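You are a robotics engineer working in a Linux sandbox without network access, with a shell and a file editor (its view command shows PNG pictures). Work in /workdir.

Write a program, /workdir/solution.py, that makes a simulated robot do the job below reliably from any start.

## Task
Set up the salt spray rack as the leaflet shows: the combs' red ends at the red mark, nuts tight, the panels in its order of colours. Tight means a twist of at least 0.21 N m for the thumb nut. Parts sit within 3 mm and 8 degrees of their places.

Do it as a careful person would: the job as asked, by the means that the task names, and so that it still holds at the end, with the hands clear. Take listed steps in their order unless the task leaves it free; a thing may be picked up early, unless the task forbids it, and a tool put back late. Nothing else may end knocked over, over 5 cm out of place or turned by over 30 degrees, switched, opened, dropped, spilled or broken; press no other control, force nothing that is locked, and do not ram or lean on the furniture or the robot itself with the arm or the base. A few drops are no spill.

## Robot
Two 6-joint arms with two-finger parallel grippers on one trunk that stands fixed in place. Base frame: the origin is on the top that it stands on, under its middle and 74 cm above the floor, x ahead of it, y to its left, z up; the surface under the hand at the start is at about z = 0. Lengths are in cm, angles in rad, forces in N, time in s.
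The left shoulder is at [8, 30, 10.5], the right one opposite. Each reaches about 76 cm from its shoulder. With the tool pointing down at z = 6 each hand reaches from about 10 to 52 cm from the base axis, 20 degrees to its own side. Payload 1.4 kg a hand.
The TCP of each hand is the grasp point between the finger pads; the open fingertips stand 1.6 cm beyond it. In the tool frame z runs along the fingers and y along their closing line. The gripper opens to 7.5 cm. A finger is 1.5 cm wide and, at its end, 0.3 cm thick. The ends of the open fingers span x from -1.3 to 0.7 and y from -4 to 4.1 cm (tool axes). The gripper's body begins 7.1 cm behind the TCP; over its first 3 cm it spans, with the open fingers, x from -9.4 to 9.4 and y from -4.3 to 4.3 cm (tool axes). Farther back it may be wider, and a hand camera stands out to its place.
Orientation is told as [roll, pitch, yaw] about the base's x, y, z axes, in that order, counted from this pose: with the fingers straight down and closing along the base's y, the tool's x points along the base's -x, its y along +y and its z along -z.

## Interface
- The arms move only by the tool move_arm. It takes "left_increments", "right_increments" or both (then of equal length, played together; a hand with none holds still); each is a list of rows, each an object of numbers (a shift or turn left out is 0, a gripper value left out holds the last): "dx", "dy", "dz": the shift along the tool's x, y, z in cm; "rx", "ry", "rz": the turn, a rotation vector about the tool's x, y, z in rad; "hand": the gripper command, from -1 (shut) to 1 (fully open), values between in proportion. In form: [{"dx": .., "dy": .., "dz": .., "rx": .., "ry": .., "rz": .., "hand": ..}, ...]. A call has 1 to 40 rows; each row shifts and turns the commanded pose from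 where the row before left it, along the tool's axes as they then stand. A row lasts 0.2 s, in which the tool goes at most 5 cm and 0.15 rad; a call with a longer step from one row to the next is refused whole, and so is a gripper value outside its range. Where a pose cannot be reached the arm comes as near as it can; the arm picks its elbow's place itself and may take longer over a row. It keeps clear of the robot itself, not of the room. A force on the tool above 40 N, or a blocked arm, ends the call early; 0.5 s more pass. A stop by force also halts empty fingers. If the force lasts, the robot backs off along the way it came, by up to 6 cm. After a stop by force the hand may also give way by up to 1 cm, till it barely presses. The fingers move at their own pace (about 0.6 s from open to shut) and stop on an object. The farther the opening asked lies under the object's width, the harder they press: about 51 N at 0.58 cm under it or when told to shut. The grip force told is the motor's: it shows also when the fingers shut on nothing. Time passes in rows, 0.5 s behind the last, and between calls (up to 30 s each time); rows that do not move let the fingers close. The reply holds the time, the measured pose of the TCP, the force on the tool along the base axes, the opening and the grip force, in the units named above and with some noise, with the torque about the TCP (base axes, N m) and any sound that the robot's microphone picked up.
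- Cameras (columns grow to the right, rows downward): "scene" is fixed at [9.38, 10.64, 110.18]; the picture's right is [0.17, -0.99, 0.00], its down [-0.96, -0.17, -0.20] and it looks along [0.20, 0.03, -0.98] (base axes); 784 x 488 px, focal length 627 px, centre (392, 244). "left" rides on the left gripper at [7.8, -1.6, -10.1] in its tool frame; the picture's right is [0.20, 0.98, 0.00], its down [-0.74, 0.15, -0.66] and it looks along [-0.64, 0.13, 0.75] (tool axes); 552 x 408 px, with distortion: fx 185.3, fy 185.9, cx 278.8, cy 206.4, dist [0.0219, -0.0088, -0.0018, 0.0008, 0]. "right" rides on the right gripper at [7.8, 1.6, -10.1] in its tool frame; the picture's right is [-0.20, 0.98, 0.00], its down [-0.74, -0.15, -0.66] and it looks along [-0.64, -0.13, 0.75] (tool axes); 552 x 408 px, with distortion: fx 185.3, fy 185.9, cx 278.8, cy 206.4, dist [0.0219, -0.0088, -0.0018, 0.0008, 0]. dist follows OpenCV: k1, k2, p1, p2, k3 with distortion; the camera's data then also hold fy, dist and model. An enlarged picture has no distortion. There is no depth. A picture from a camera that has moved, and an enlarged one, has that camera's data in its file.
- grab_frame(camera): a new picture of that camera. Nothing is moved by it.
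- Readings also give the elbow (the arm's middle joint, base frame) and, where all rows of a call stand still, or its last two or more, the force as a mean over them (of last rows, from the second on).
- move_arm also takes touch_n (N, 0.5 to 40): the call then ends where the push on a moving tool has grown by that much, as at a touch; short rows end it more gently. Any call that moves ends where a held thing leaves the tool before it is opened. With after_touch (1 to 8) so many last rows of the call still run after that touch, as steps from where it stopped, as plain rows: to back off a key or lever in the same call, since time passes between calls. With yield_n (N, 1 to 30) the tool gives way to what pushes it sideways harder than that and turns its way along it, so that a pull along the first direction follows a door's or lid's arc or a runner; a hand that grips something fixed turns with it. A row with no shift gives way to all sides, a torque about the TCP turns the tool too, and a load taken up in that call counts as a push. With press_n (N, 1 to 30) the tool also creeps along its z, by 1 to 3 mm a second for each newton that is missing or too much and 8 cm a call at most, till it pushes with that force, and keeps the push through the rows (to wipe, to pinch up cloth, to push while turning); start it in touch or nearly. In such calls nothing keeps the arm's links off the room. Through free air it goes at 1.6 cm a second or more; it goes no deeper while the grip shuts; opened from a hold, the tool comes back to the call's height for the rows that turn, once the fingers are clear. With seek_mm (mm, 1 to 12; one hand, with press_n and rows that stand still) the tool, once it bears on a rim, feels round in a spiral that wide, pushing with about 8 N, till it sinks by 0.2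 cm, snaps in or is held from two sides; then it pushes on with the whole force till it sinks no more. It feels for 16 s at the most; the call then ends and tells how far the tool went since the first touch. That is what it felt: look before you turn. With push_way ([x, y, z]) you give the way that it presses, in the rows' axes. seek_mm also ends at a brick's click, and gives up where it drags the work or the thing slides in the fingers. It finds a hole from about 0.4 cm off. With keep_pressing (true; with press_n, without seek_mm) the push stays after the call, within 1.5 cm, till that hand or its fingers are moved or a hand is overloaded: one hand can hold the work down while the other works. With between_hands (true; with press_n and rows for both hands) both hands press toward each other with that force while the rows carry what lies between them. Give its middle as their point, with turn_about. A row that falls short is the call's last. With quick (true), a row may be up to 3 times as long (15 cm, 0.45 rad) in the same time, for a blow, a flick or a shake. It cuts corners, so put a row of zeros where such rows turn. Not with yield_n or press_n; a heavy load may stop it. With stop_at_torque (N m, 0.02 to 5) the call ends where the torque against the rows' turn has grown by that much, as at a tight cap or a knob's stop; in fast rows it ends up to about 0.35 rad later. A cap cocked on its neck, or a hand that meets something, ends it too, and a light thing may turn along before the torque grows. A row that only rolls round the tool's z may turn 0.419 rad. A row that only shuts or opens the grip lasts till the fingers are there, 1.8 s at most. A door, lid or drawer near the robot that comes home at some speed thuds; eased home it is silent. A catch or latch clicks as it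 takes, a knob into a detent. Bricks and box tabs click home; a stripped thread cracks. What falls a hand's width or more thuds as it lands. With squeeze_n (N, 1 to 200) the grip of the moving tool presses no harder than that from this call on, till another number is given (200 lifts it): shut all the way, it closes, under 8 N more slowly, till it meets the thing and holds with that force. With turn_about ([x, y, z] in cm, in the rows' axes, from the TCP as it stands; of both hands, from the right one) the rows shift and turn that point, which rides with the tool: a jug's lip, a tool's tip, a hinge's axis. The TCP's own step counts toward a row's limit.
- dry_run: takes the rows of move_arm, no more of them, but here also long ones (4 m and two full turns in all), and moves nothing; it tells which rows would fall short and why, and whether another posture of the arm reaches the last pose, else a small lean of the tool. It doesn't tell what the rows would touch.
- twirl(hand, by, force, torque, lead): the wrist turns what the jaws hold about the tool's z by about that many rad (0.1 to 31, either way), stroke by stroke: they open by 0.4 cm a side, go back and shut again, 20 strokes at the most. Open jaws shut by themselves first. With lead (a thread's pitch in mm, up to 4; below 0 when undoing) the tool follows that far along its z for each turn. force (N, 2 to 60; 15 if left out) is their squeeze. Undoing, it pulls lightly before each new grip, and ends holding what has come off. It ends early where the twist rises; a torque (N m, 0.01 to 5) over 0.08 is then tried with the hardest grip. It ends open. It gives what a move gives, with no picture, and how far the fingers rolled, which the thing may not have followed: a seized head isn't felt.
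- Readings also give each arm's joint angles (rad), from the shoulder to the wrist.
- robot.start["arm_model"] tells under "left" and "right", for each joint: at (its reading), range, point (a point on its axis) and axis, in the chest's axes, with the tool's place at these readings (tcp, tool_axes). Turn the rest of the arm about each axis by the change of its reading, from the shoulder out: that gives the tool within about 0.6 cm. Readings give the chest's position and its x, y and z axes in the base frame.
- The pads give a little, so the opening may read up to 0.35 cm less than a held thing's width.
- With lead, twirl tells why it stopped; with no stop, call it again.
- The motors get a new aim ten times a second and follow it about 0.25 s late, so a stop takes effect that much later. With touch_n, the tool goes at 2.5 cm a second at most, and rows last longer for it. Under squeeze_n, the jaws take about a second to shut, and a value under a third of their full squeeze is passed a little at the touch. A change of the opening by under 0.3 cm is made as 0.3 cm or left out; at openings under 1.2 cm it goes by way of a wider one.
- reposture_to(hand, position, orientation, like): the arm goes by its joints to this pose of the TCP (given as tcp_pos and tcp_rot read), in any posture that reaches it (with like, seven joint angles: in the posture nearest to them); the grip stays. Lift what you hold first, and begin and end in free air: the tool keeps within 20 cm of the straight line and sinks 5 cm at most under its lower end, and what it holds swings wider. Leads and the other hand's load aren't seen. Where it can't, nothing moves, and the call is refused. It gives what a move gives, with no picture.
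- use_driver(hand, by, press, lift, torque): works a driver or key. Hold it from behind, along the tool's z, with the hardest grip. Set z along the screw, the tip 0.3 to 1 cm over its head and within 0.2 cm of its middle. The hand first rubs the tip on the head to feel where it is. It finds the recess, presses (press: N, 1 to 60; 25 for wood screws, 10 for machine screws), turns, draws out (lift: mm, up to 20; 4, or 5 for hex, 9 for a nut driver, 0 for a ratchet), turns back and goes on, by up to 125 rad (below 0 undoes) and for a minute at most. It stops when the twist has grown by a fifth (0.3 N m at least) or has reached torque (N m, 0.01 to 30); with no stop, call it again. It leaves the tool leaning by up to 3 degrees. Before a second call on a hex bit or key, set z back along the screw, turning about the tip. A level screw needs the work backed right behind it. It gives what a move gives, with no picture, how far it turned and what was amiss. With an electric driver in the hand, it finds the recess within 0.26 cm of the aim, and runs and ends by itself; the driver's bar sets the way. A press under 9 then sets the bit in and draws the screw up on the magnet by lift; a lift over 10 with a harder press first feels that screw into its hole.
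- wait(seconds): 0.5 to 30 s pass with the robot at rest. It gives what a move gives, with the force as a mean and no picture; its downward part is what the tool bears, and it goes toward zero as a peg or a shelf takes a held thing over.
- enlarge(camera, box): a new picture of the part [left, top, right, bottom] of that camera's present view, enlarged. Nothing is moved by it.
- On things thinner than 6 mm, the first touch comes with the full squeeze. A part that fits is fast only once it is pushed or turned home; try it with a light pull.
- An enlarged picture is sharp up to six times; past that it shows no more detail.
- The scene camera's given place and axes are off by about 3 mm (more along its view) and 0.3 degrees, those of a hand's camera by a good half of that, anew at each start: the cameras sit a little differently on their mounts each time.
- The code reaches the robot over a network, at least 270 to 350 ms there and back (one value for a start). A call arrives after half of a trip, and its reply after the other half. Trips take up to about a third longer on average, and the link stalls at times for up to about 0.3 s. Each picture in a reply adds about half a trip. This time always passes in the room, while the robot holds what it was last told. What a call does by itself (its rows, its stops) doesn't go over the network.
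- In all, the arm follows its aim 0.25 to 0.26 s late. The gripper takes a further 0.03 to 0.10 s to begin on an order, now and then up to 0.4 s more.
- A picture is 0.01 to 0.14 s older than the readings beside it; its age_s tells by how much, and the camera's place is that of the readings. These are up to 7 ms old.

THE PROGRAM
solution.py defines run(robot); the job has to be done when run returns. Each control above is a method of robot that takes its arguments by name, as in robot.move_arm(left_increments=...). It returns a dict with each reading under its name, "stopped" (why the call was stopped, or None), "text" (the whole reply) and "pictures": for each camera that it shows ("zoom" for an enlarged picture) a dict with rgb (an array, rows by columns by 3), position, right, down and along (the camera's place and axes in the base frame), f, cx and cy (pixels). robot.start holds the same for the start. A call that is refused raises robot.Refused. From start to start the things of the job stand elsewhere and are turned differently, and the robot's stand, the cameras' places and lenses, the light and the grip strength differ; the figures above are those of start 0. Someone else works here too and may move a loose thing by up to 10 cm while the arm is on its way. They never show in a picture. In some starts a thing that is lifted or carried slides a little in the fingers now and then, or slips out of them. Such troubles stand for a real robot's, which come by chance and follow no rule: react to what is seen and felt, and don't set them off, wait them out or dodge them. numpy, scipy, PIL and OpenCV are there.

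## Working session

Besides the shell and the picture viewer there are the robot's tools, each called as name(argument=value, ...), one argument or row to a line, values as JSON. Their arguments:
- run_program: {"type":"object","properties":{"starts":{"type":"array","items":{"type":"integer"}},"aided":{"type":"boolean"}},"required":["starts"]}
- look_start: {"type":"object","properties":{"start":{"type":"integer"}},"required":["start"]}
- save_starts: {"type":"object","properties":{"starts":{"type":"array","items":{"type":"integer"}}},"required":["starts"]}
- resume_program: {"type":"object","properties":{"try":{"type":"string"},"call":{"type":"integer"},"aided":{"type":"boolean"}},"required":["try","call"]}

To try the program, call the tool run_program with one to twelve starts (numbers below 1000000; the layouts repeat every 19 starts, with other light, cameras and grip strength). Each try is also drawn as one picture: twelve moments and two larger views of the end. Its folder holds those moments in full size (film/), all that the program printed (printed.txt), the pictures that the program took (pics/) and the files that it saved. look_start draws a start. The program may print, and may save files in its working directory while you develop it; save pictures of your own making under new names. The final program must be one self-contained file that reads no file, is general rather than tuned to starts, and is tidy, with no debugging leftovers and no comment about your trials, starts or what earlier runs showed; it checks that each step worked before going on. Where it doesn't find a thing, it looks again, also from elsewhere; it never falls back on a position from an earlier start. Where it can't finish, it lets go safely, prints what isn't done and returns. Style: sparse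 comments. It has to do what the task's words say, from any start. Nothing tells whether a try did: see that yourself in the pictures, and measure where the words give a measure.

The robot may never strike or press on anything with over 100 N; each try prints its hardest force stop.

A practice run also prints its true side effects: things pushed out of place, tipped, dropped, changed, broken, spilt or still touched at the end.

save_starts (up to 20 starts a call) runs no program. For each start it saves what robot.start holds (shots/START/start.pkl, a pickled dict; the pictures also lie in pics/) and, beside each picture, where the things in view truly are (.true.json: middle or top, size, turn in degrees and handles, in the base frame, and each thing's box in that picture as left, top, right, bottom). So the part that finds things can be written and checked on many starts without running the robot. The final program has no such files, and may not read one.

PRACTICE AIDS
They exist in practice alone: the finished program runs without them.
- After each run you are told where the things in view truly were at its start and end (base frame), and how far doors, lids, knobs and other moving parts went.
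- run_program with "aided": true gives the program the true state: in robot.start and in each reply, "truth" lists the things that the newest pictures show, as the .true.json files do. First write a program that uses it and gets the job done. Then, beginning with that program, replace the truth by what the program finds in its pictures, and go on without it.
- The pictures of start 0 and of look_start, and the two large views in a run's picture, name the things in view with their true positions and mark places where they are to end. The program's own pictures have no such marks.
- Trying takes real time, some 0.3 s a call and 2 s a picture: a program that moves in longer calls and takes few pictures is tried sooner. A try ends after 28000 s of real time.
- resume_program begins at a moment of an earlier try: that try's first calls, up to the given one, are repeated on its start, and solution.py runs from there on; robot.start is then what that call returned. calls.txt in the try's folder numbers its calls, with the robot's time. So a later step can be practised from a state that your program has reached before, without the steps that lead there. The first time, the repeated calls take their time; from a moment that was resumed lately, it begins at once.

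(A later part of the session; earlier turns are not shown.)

View /workdir/view/s.png

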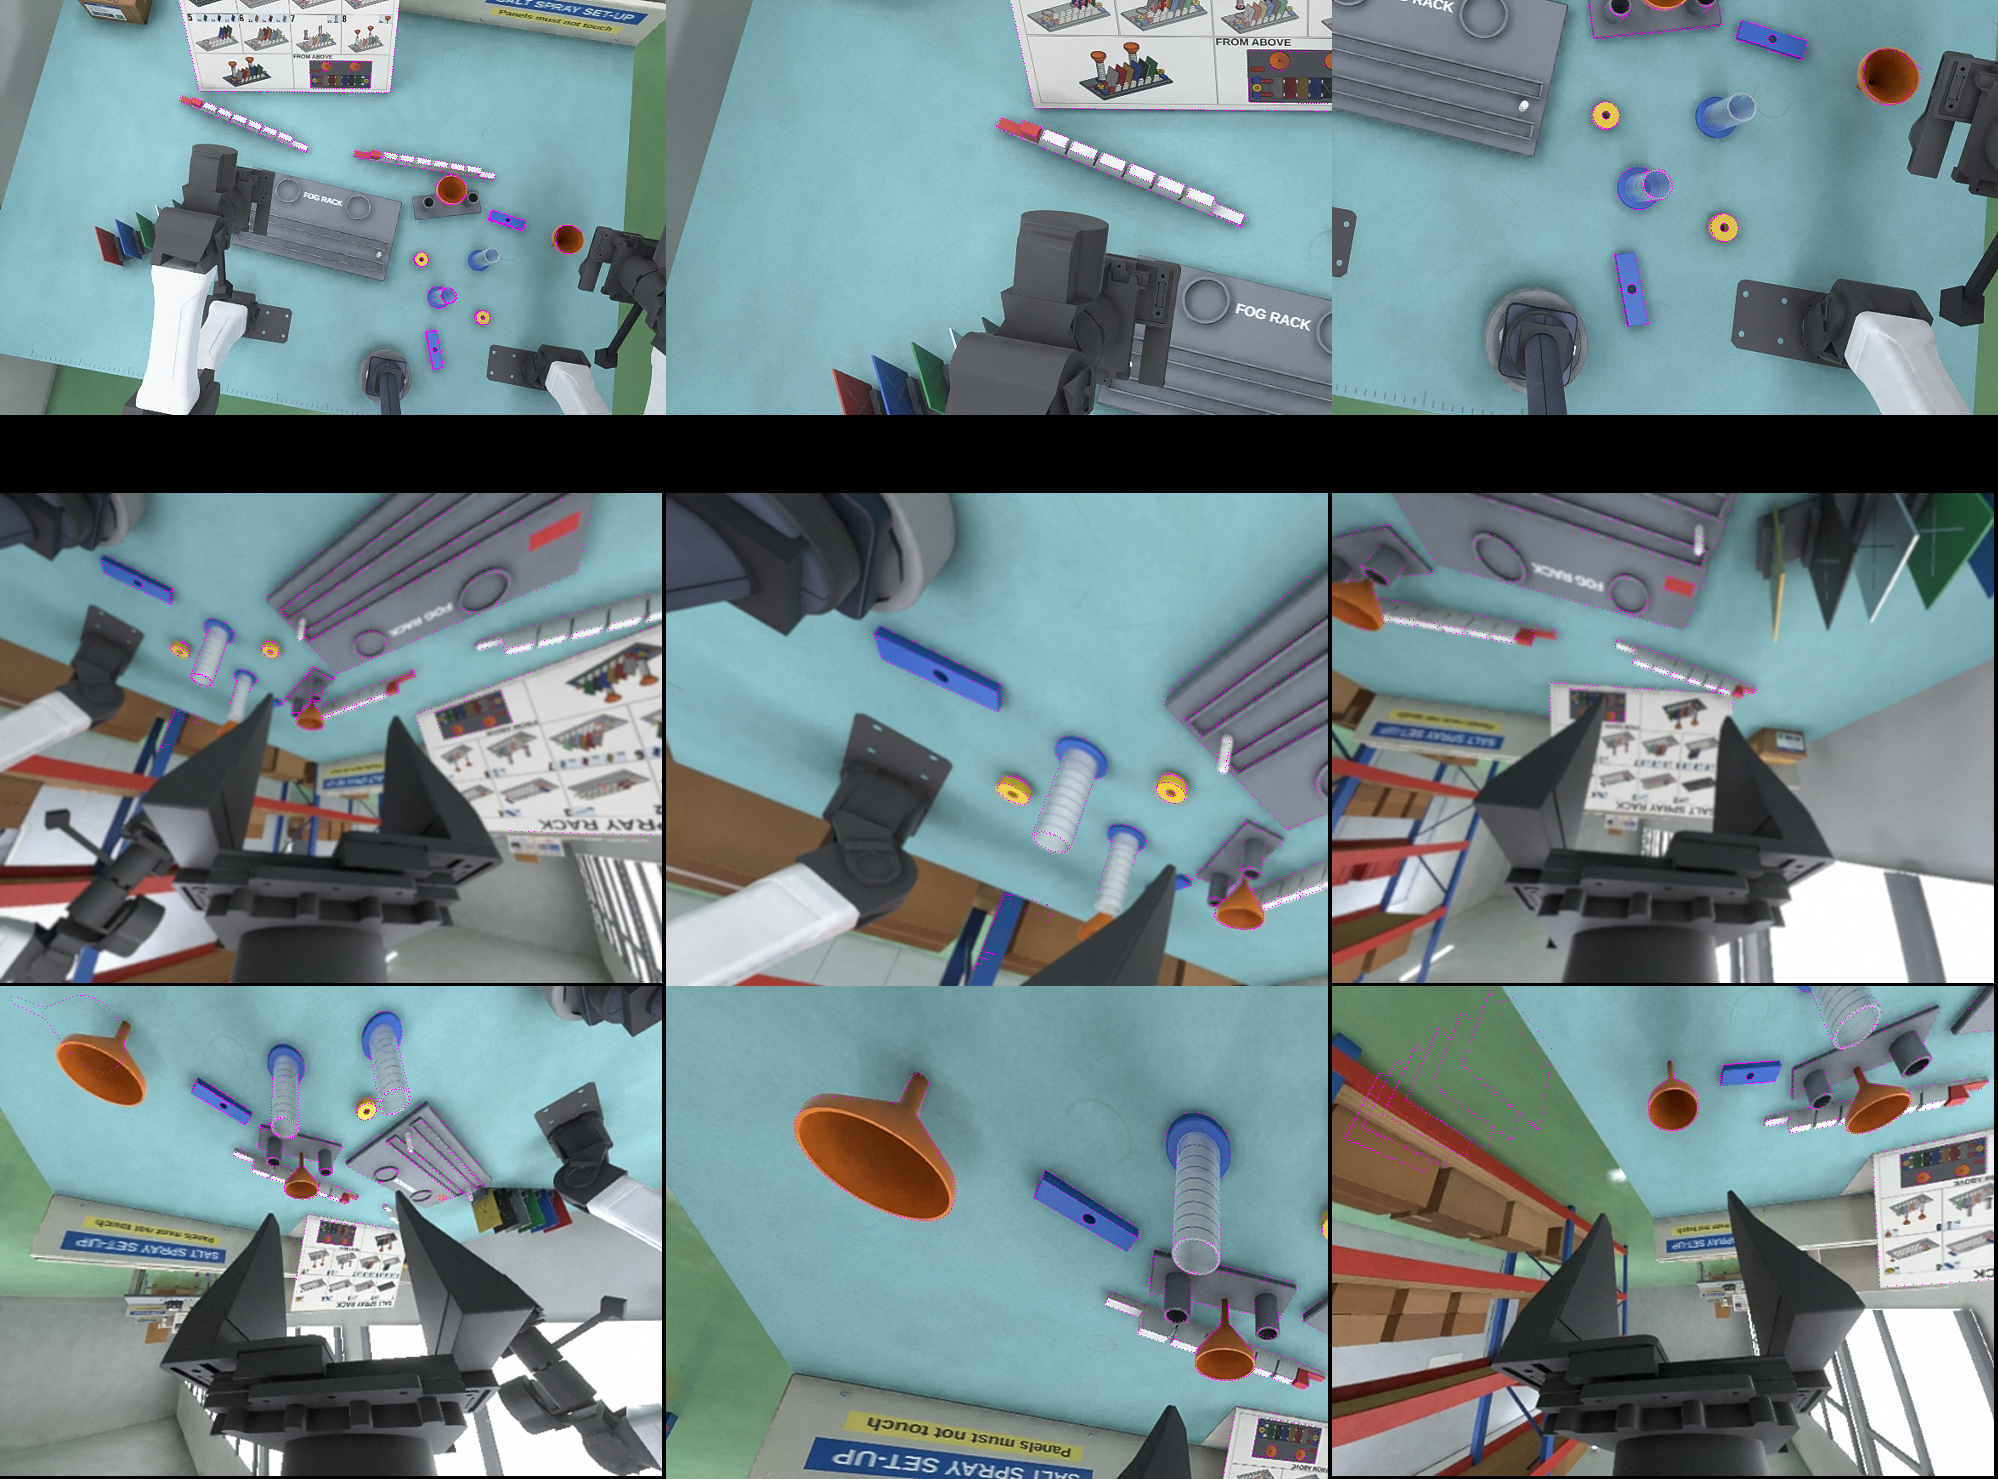

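```bash
cd /workdir; wc -l src/*.py dev/*.py; cat src/p0_geom.py src/p1_arm.py
```

```text
    86 src/p0_geom.py
   197 src/p1_arm.py
   286 src/p2_shapes.py
   269 src/p3_vision.py
   292 src/p4_world.py
   133 src/p5_plan.py
    18 dev/a3.py
    22 dev/a4.py
    35 dev/a5.py
    16 dev/a6.py
    17 dev/a7.py
    12 dev/a8.py
    12 dev/a9.py
    21 dev/c1.py
    22 dev/e1.py
    23 dev/e2.py
    52 dev/e3.py
    33 dev/e4.py
    19 dev/e5.py
    22 dev/e6.py
    28 dev/e7.py
    22 dev/fake.py
    40 dev/g1.py
    25 dev/g2.py
    71 dev/k.py
    18 dev/kin0.py
    14 dev/m1.py
     7 dev/m2.py
     7 dev/m3.py
    20 dev/m4.py
    29 dev/ortho.py
    12 dev/sheet.py
     8 dev/t1.py
    25 dev/t2.py
   138 dev/v0.py
    20 dev/viz.py
  2071 total
"""Sets up the salt spray rack as its leaflet shows. Lengths are in cm, angles in rad."""
import itertools

import cv2
import numpy as np
from numpy.linalg import inv, norm
from scipy.ndimage import gaussian_filter1d
from scipy.optimize import linear_sum_assignment
from scipy.sparse.csgraph import dijkstra
from scipy.spatial import ConvexHull
from scipy.spatial.transform import Rotation

DEG = np.pi / 180
UP = np.array([0.0, 0.0, 1.0])
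RNG = np.random.default_rng(0)


class Trouble(Exception):
    """A step did not work and has to be tried anew."""


# ---------------------------------------------------------------- geometry

def turn(axis, angle):
    c, s = np.cos(angle), np.sin(angle)
    i, j = (axis + 1) % 3, (axis + 2) % 3
    T = np.tile(np.eye(4), np.shape(angle) + (1, 1))
    T[..., i, i], T[..., i, j], T[..., j, i], T[..., j, j] = c, -s, s, c
    return T


def rx(angle):
    return turn(0, angle)


def ry(angle):
    return turn(1, angle)


def rz(angle):
    return turn(2, angle)


def shift(x=0.0, y=0.0, z=0.0):
    p = np.stack(np.broadcast_arrays(x, y, z), -1)
    T = np.tile(np.eye(4), p.shape[:-1] + (1, 1))
    T[..., :3, 3] = p
    return T


def apply(T, X):
    return X @ np.swapaxes(T[..., :3, :3], -1, -2) + T[..., None, :3, 3]


def twist(d):
    T = shift(*d[:3])
    T[:3, :3] = Rotation.from_rotvec(d[3:]).as_matrix()
    return T


def untwist(T):
    return np.r_[T[:3, 3], Rotation.from_matrix(T[:3, :3]).as_rotvec()]


def adjoint(T):
    R, A = T[:3, :3], np.zeros((6, 6))
    A[:3, :3] = A[3:, 3:] = R
    A[:3, 3:] = np.cross(T[:3, 3], R.T).T
    return A


def blend(A, B, t):
    return A @ twist(t * untwist(inv(A) @ B))


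def spread(shifts, turns):
    return np.diag(np.r_[np.ones(3) * shifts, np.ones(3) * turns * DEG] ** 2)


def unit(v):
    return v / np.maximum(norm(v, axis=-1, keepdims=True), 1e-9)


def ramp(x, low, high):
    return np.clip((x - low) / (high - low), 0, 1)


# ---------------------------------------------------------------- arms

DOWN = ry(np.pi)
LINKS = [(2, 0, 0), (0, 0, 26.4), (24.5, 0, 6), (0, 0, -7.4), (0, 0, 0)]
AXES = [2, 1, 1, 1, 0, 2]
FLANGE = shift(-4.4, 0, -16.63) @ DOWN
LOW = np.array([-2.4, -1.45, -1.4, -3.0, -1.4, -1.98])
HIGH = np.array([2.4, 1.98, 1.41, -0.09, 1.4, 1.98])
FRICTION = np.array([0.55, 1.1, 0.9, 0.95, 0.75, 0.8]) * DEG
OPEN = 7.5


class Arm:
    def __init__(self, robot, name):
        self.robot, self.name = robot, name
        self.side = 1 if name == "left" else -1
        self.root = np.array([6.0, 30.0 * self.side, 10.5])
        self.held = None
        self.opening = OPEN
        self.travel, self.errors = np.zeros(6), np.zeros(18)
        self.q = None
        self.read(robot.start)
        self.command = self.q.copy()
        self.lag_fit = np.zeros((6, 4))
        self.lag_fit[:, 1] = FRICTION
        self.lag_cov = np.tile(np.diag([0.15, 0.3, 0.5, 0.4]) ** 2 * DEG ** 2, (6, 1, 1))
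        self.boost = np.zeros((2, 6))

    def frames(self, q):
        F = [shift(*self.root) @ rz(q[..., 0])]
        for j, link in enumerate(LINKS, 1):
            F.append(F[-1] @ shift(*link) @ turn(AXES[j], q[..., j]))
        return np.stack(F + [F[-1] @ FLANGE], -3)

    def tool(self, q):
        return self.frames(q)[..., 6, :, :]

    def jacobian(self, q):
        """Twist of the tool, in its own axes, for each joint."""
        F = inv(self.tool(q)) @ self.frames(q)[:6]
        axes = F[np.arange(6), :3, AXES]
        return np.vstack([np.cross(F[:, :3, 3], axes).T, axes.T])

    def solve(self, T):
        W = T @ inv(FLANGE)
        w = W[..., :3, 3] - self.root
        swing = np.arctan2(w[..., 1], w[..., 0])
        M = rz(-swing) @ W
        pitch = np.arctan2(M[..., 0, 2], M[..., 2, 2])
        pitch = np.where(pitch > 2.2, pitch - 2 * np.pi, pitch)
        lean, roll = -np.arcsin(np.clip(M[..., 1, 2], -1, 1)), np.arctan2(M[..., 1, 0], M[..., 1, 1])
        r, z = np.hypot(w[..., 0], w[..., 1]) - 2 + 7.4 * np.sin(pitch), w[..., 2] + 7.4 * np.cos(pitch)
        upper, fore = 26.4, np.hypot(24.5, 6)
        bend = np.arccos(np.clip((r * r + z * z - upper ** 2 - fore ** 2) / (2 * upper * fore), -1, 1))
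        shoulder = np.arctan2(r, z) - np.arctan2(fore * np.sin(bend), upper + fore * np.cos(bend))
        elbow = bend - np.arctan2(24.5, 6)
        q = np.stack([swing, shoulder, elbow, pitch - shoulder - elbow, lean, roll], -1)
        return q, np.minimum(bend - 0.45, (np.hypot(w[..., 0], w[..., 1]) - 6) / 20)

    @staticmethod
    def loads(q):
        """Rough gravity moment on each joint, 1 being a large one."""
        level, pitch = q[..., 1] + q[..., 2], q[..., 1:4].sum(-1)
        wrist = -0.8 * np.sin(pitch)
        elbow = 0.82 * np.cos(level) + 0.2 * np.sin(level) + 0.5 * wrist
        side = -0.35 * np.sin(q[..., 4]) * np.cos(pitch)
        return np.stack([0 * side, 0.88 * np.sin(q[..., 1]) + 0.6 * elbow, elbow, wrist, side, 0 * side], -1)

    def true_angles(self, q):
        offset, sag, play = self.errors.reshape(3, 6)
        return q + offset + play + sag * self.loads(q)

    def true_tool(self, q=None):
        return self.tool(self.true_angles(self.q if q is None else q))

    def reach(self, T):
        """Readings at which the tool truly has these poses, and how far inside the limits they lie."""
        true, room = self.solve(T)
        q = 2 * true - self.true_angles(true)
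        q += true - self.true_angles(q)
        return q, np.minimum(room, np.minimum(q - LOW, HIGH - q).min(-1))

    def read(self, reply):
        n, s = self.name, self.side
        a = reply[n + "_joint angles"]
        q = np.array([-s * a[0], a[1], a[3] - np.pi / 2, a[4] - np.pi / 2, s * (a[5] - np.pi / 2), s * a[6]])
        roll, pitch, yaw = reply[n + "_tcp_rot"]
        T = shift(*reply[n + "_tcp_pos"]) @ rz(yaw) @ ry(pitch) @ rx(roll) @ DOWN
        self.note(q, T)
        self.width = reply[n + "_width"]
        self.force = np.array(reply[n + "_force"])

    def note(self, q, T):
        weight = np.array([80.0] * 3 + [1100.0] * 3)
        J = self.jacobian(q) * weight[:, None]
        q = q + np.linalg.solve(J.T @ J + 1e6 * np.eye(6), J.T @ (untwist(inv(self.tool(q)) @ T) * weight))
        if self.q is not None:
            self.travel += np.abs(q - self.q)
        self.q = q

    def lag_terms(self, q, way):
        load = self.loads(q)
        return np.stack([np.ones(6), way * np.ones(6), load, np.abs(load) * way], 1)

    def lag(self, q, way):
        """How far the command must lead each joint to move it that way (0: to leave it at rest)."""
        return (self.lag_terms(q, way) * self.lag_fit).sum(1)

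    def learn_lag(self, way, moved):
        terms = self.lag_terms(self.q, way)
        for j in np.flatnonzero(moved):
            P = self.lag_cov[j] + np.diag([0.03, 0.03, 0, 0]) ** 2 * DEG ** 2
            gain = P @ terms[j] / (terms[j] @ P @ terms[j] + (0.18 * DEG) ** 2)
            miss = self.command[j] - self.q[j] - terms[j] @ self.lag_fit[j]
            self.lag_fit[j] += gain * np.clip(miss, -DEG, DEG)
            self.lag_cov[j] = P - np.outer(gain, terms[j] @ P)

    def play(self, commands, opening=None, **options):
        """Sends joint commands as rows; raises Trouble if the robot stops them."""
        limit = (13.0, 0.4) if options.get("quick") else (4.5, 0.14)
        steps, last = [], self.command
        for goal in np.clip(commands, LOW - 0.04, HIGH + 0.04):
            for n in itertools.count(1):
                Q = np.linspace(last, goal, n + 1)
                T = self.tool(Q)
                D = np.array([untwist(d) for d in inv(T[:-1]) @ T[1:]])
                if norm(D[:, :3], axis=1).max() < limit[0] and norm(D[:, 3:], axis=1).max() < limit[1]:
                    break
            steps += zip(Q[1:], D)
            last = goal
        for i in range(0, len(steps), 40):
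            rows = [dict(zip(("dx", "dy", "dz", "rx", "ry", "rz"), map(float, d))) for _, d in steps[i:i + 40]]
            if opening is not None:
                self.opening = opening
                rows[0]["hand"] = float(np.clip(2 * opening / OPEN - 1, -1, 1))
            reply = self.robot.move_arm(**{self.name + "_increments": rows}, **options)
            self.read(reply)
            self.command = steps[i:i + 40][-1][0]
            if reply["stopped"]:
                self.command = self.q.copy()
                raise Trouble(f"the {self.name} arm was stopped: {reply['stopped']}")

    def resync(self):
        """Makes the commanded pose known again by naming the present one."""
        q = np.clip(self.q + self.lag(self.q, 0), LOW - 0.04, HIGH + 0.04)
        T = self.tool(q)
        angles = Rotation.from_matrix((T @ DOWN)[:3, :3]).as_euler("xyz")
        self.read(self.robot.reposture_to(hand=self.name, position=T[:3, 3].tolist(), orientation=angles.tolist()))
        self.command = q

    def follow(self, path, learn=True, opening=None):
        """Runs along joint waypoints, leading each joint by its friction and easing into the end."""
        path = list(np.vstack([self.q, path]))
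        while np.abs(path[-1] - path[-2]).max() > 0.7 * DEG:
            path.insert(-1, 0.35 * path[-2] + 0.65 * path[-1])
        way, run, commands = np.zeros(6), np.zeros(6), []
        for before, after in zip(path, path[1:]):
            step = after - before
            run = np.where(step * run < 0, step, run + step)
            new = np.clip(run / (0.25 * DEG), -1, 1)
            if np.abs(new - way).max() > 0.8:
                commands.append(before + self.lag(before, new))
            way = new
            commands.append(after + self.lag(after, way))
        self.play(commands, opening)
        if learn:
            self.learn_lag(way, np.abs(run) > 1.2 * DEG)

    def nudge(self, change):
        """Moves joints by fractions of a degree with short pulses."""
        q, way = self.q, np.sign(change) * (np.abs(change) > 0.03 * DEG)
        slot = ((way > 0).astype(int), np.arange(6))
        pulse = q + self.lag(q, way) + way * (self.boost[slot] + 1.4 * np.abs(change))
        self.play([pulse, pulse, q + change + self.lag(q, 0)])
        short = np.abs(way) * (change - (self.q - q)) * way
        self.boost[slot] = np.clip(self.boost[slot] + 0.9 * np.clip(short, -0.4 * DEG, 0.3 * DEG), -0.6 * DEG, 0.9 * DEG)

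    def settle(self, goal, frame, tolerance, tries=8):
        """Brings a frame that rides on the tool within tolerance of where the goal angles put it."""
        target = self.tool(goal) @ frame
        for attempt in range(tries + 1):
            error = untwist(inv(self.tool(self.q) @ frame) @ target) / tolerance
            if np.abs(error).max() < 1 or attempt == tries:
                return np.abs(error).max()
            J = adjoint(inv(frame)) @ self.jacobian(self.q) / tolerance[:, None]
            for joints in ([3, 4, 5], [0, 3, 4, 5], [0, 1, 3, 4, 5], [0, 2, 3, 4, 5], [0, 1, 2, 3, 4, 5]):
                change = np.zeros(6)
                A = J[:, joints]
                change[joints] = np.linalg.solve(A.T @ A + np.eye(len(joints)) * (0.3 / DEG) ** 2, A.T @ error)
                if np.abs(error - J @ change).max() < 0.65:
                    break
            if np.abs(change).max() > 1.0 * DEG:
                self.follow([self.q + change])
            else:
                self.nudge(change)
```

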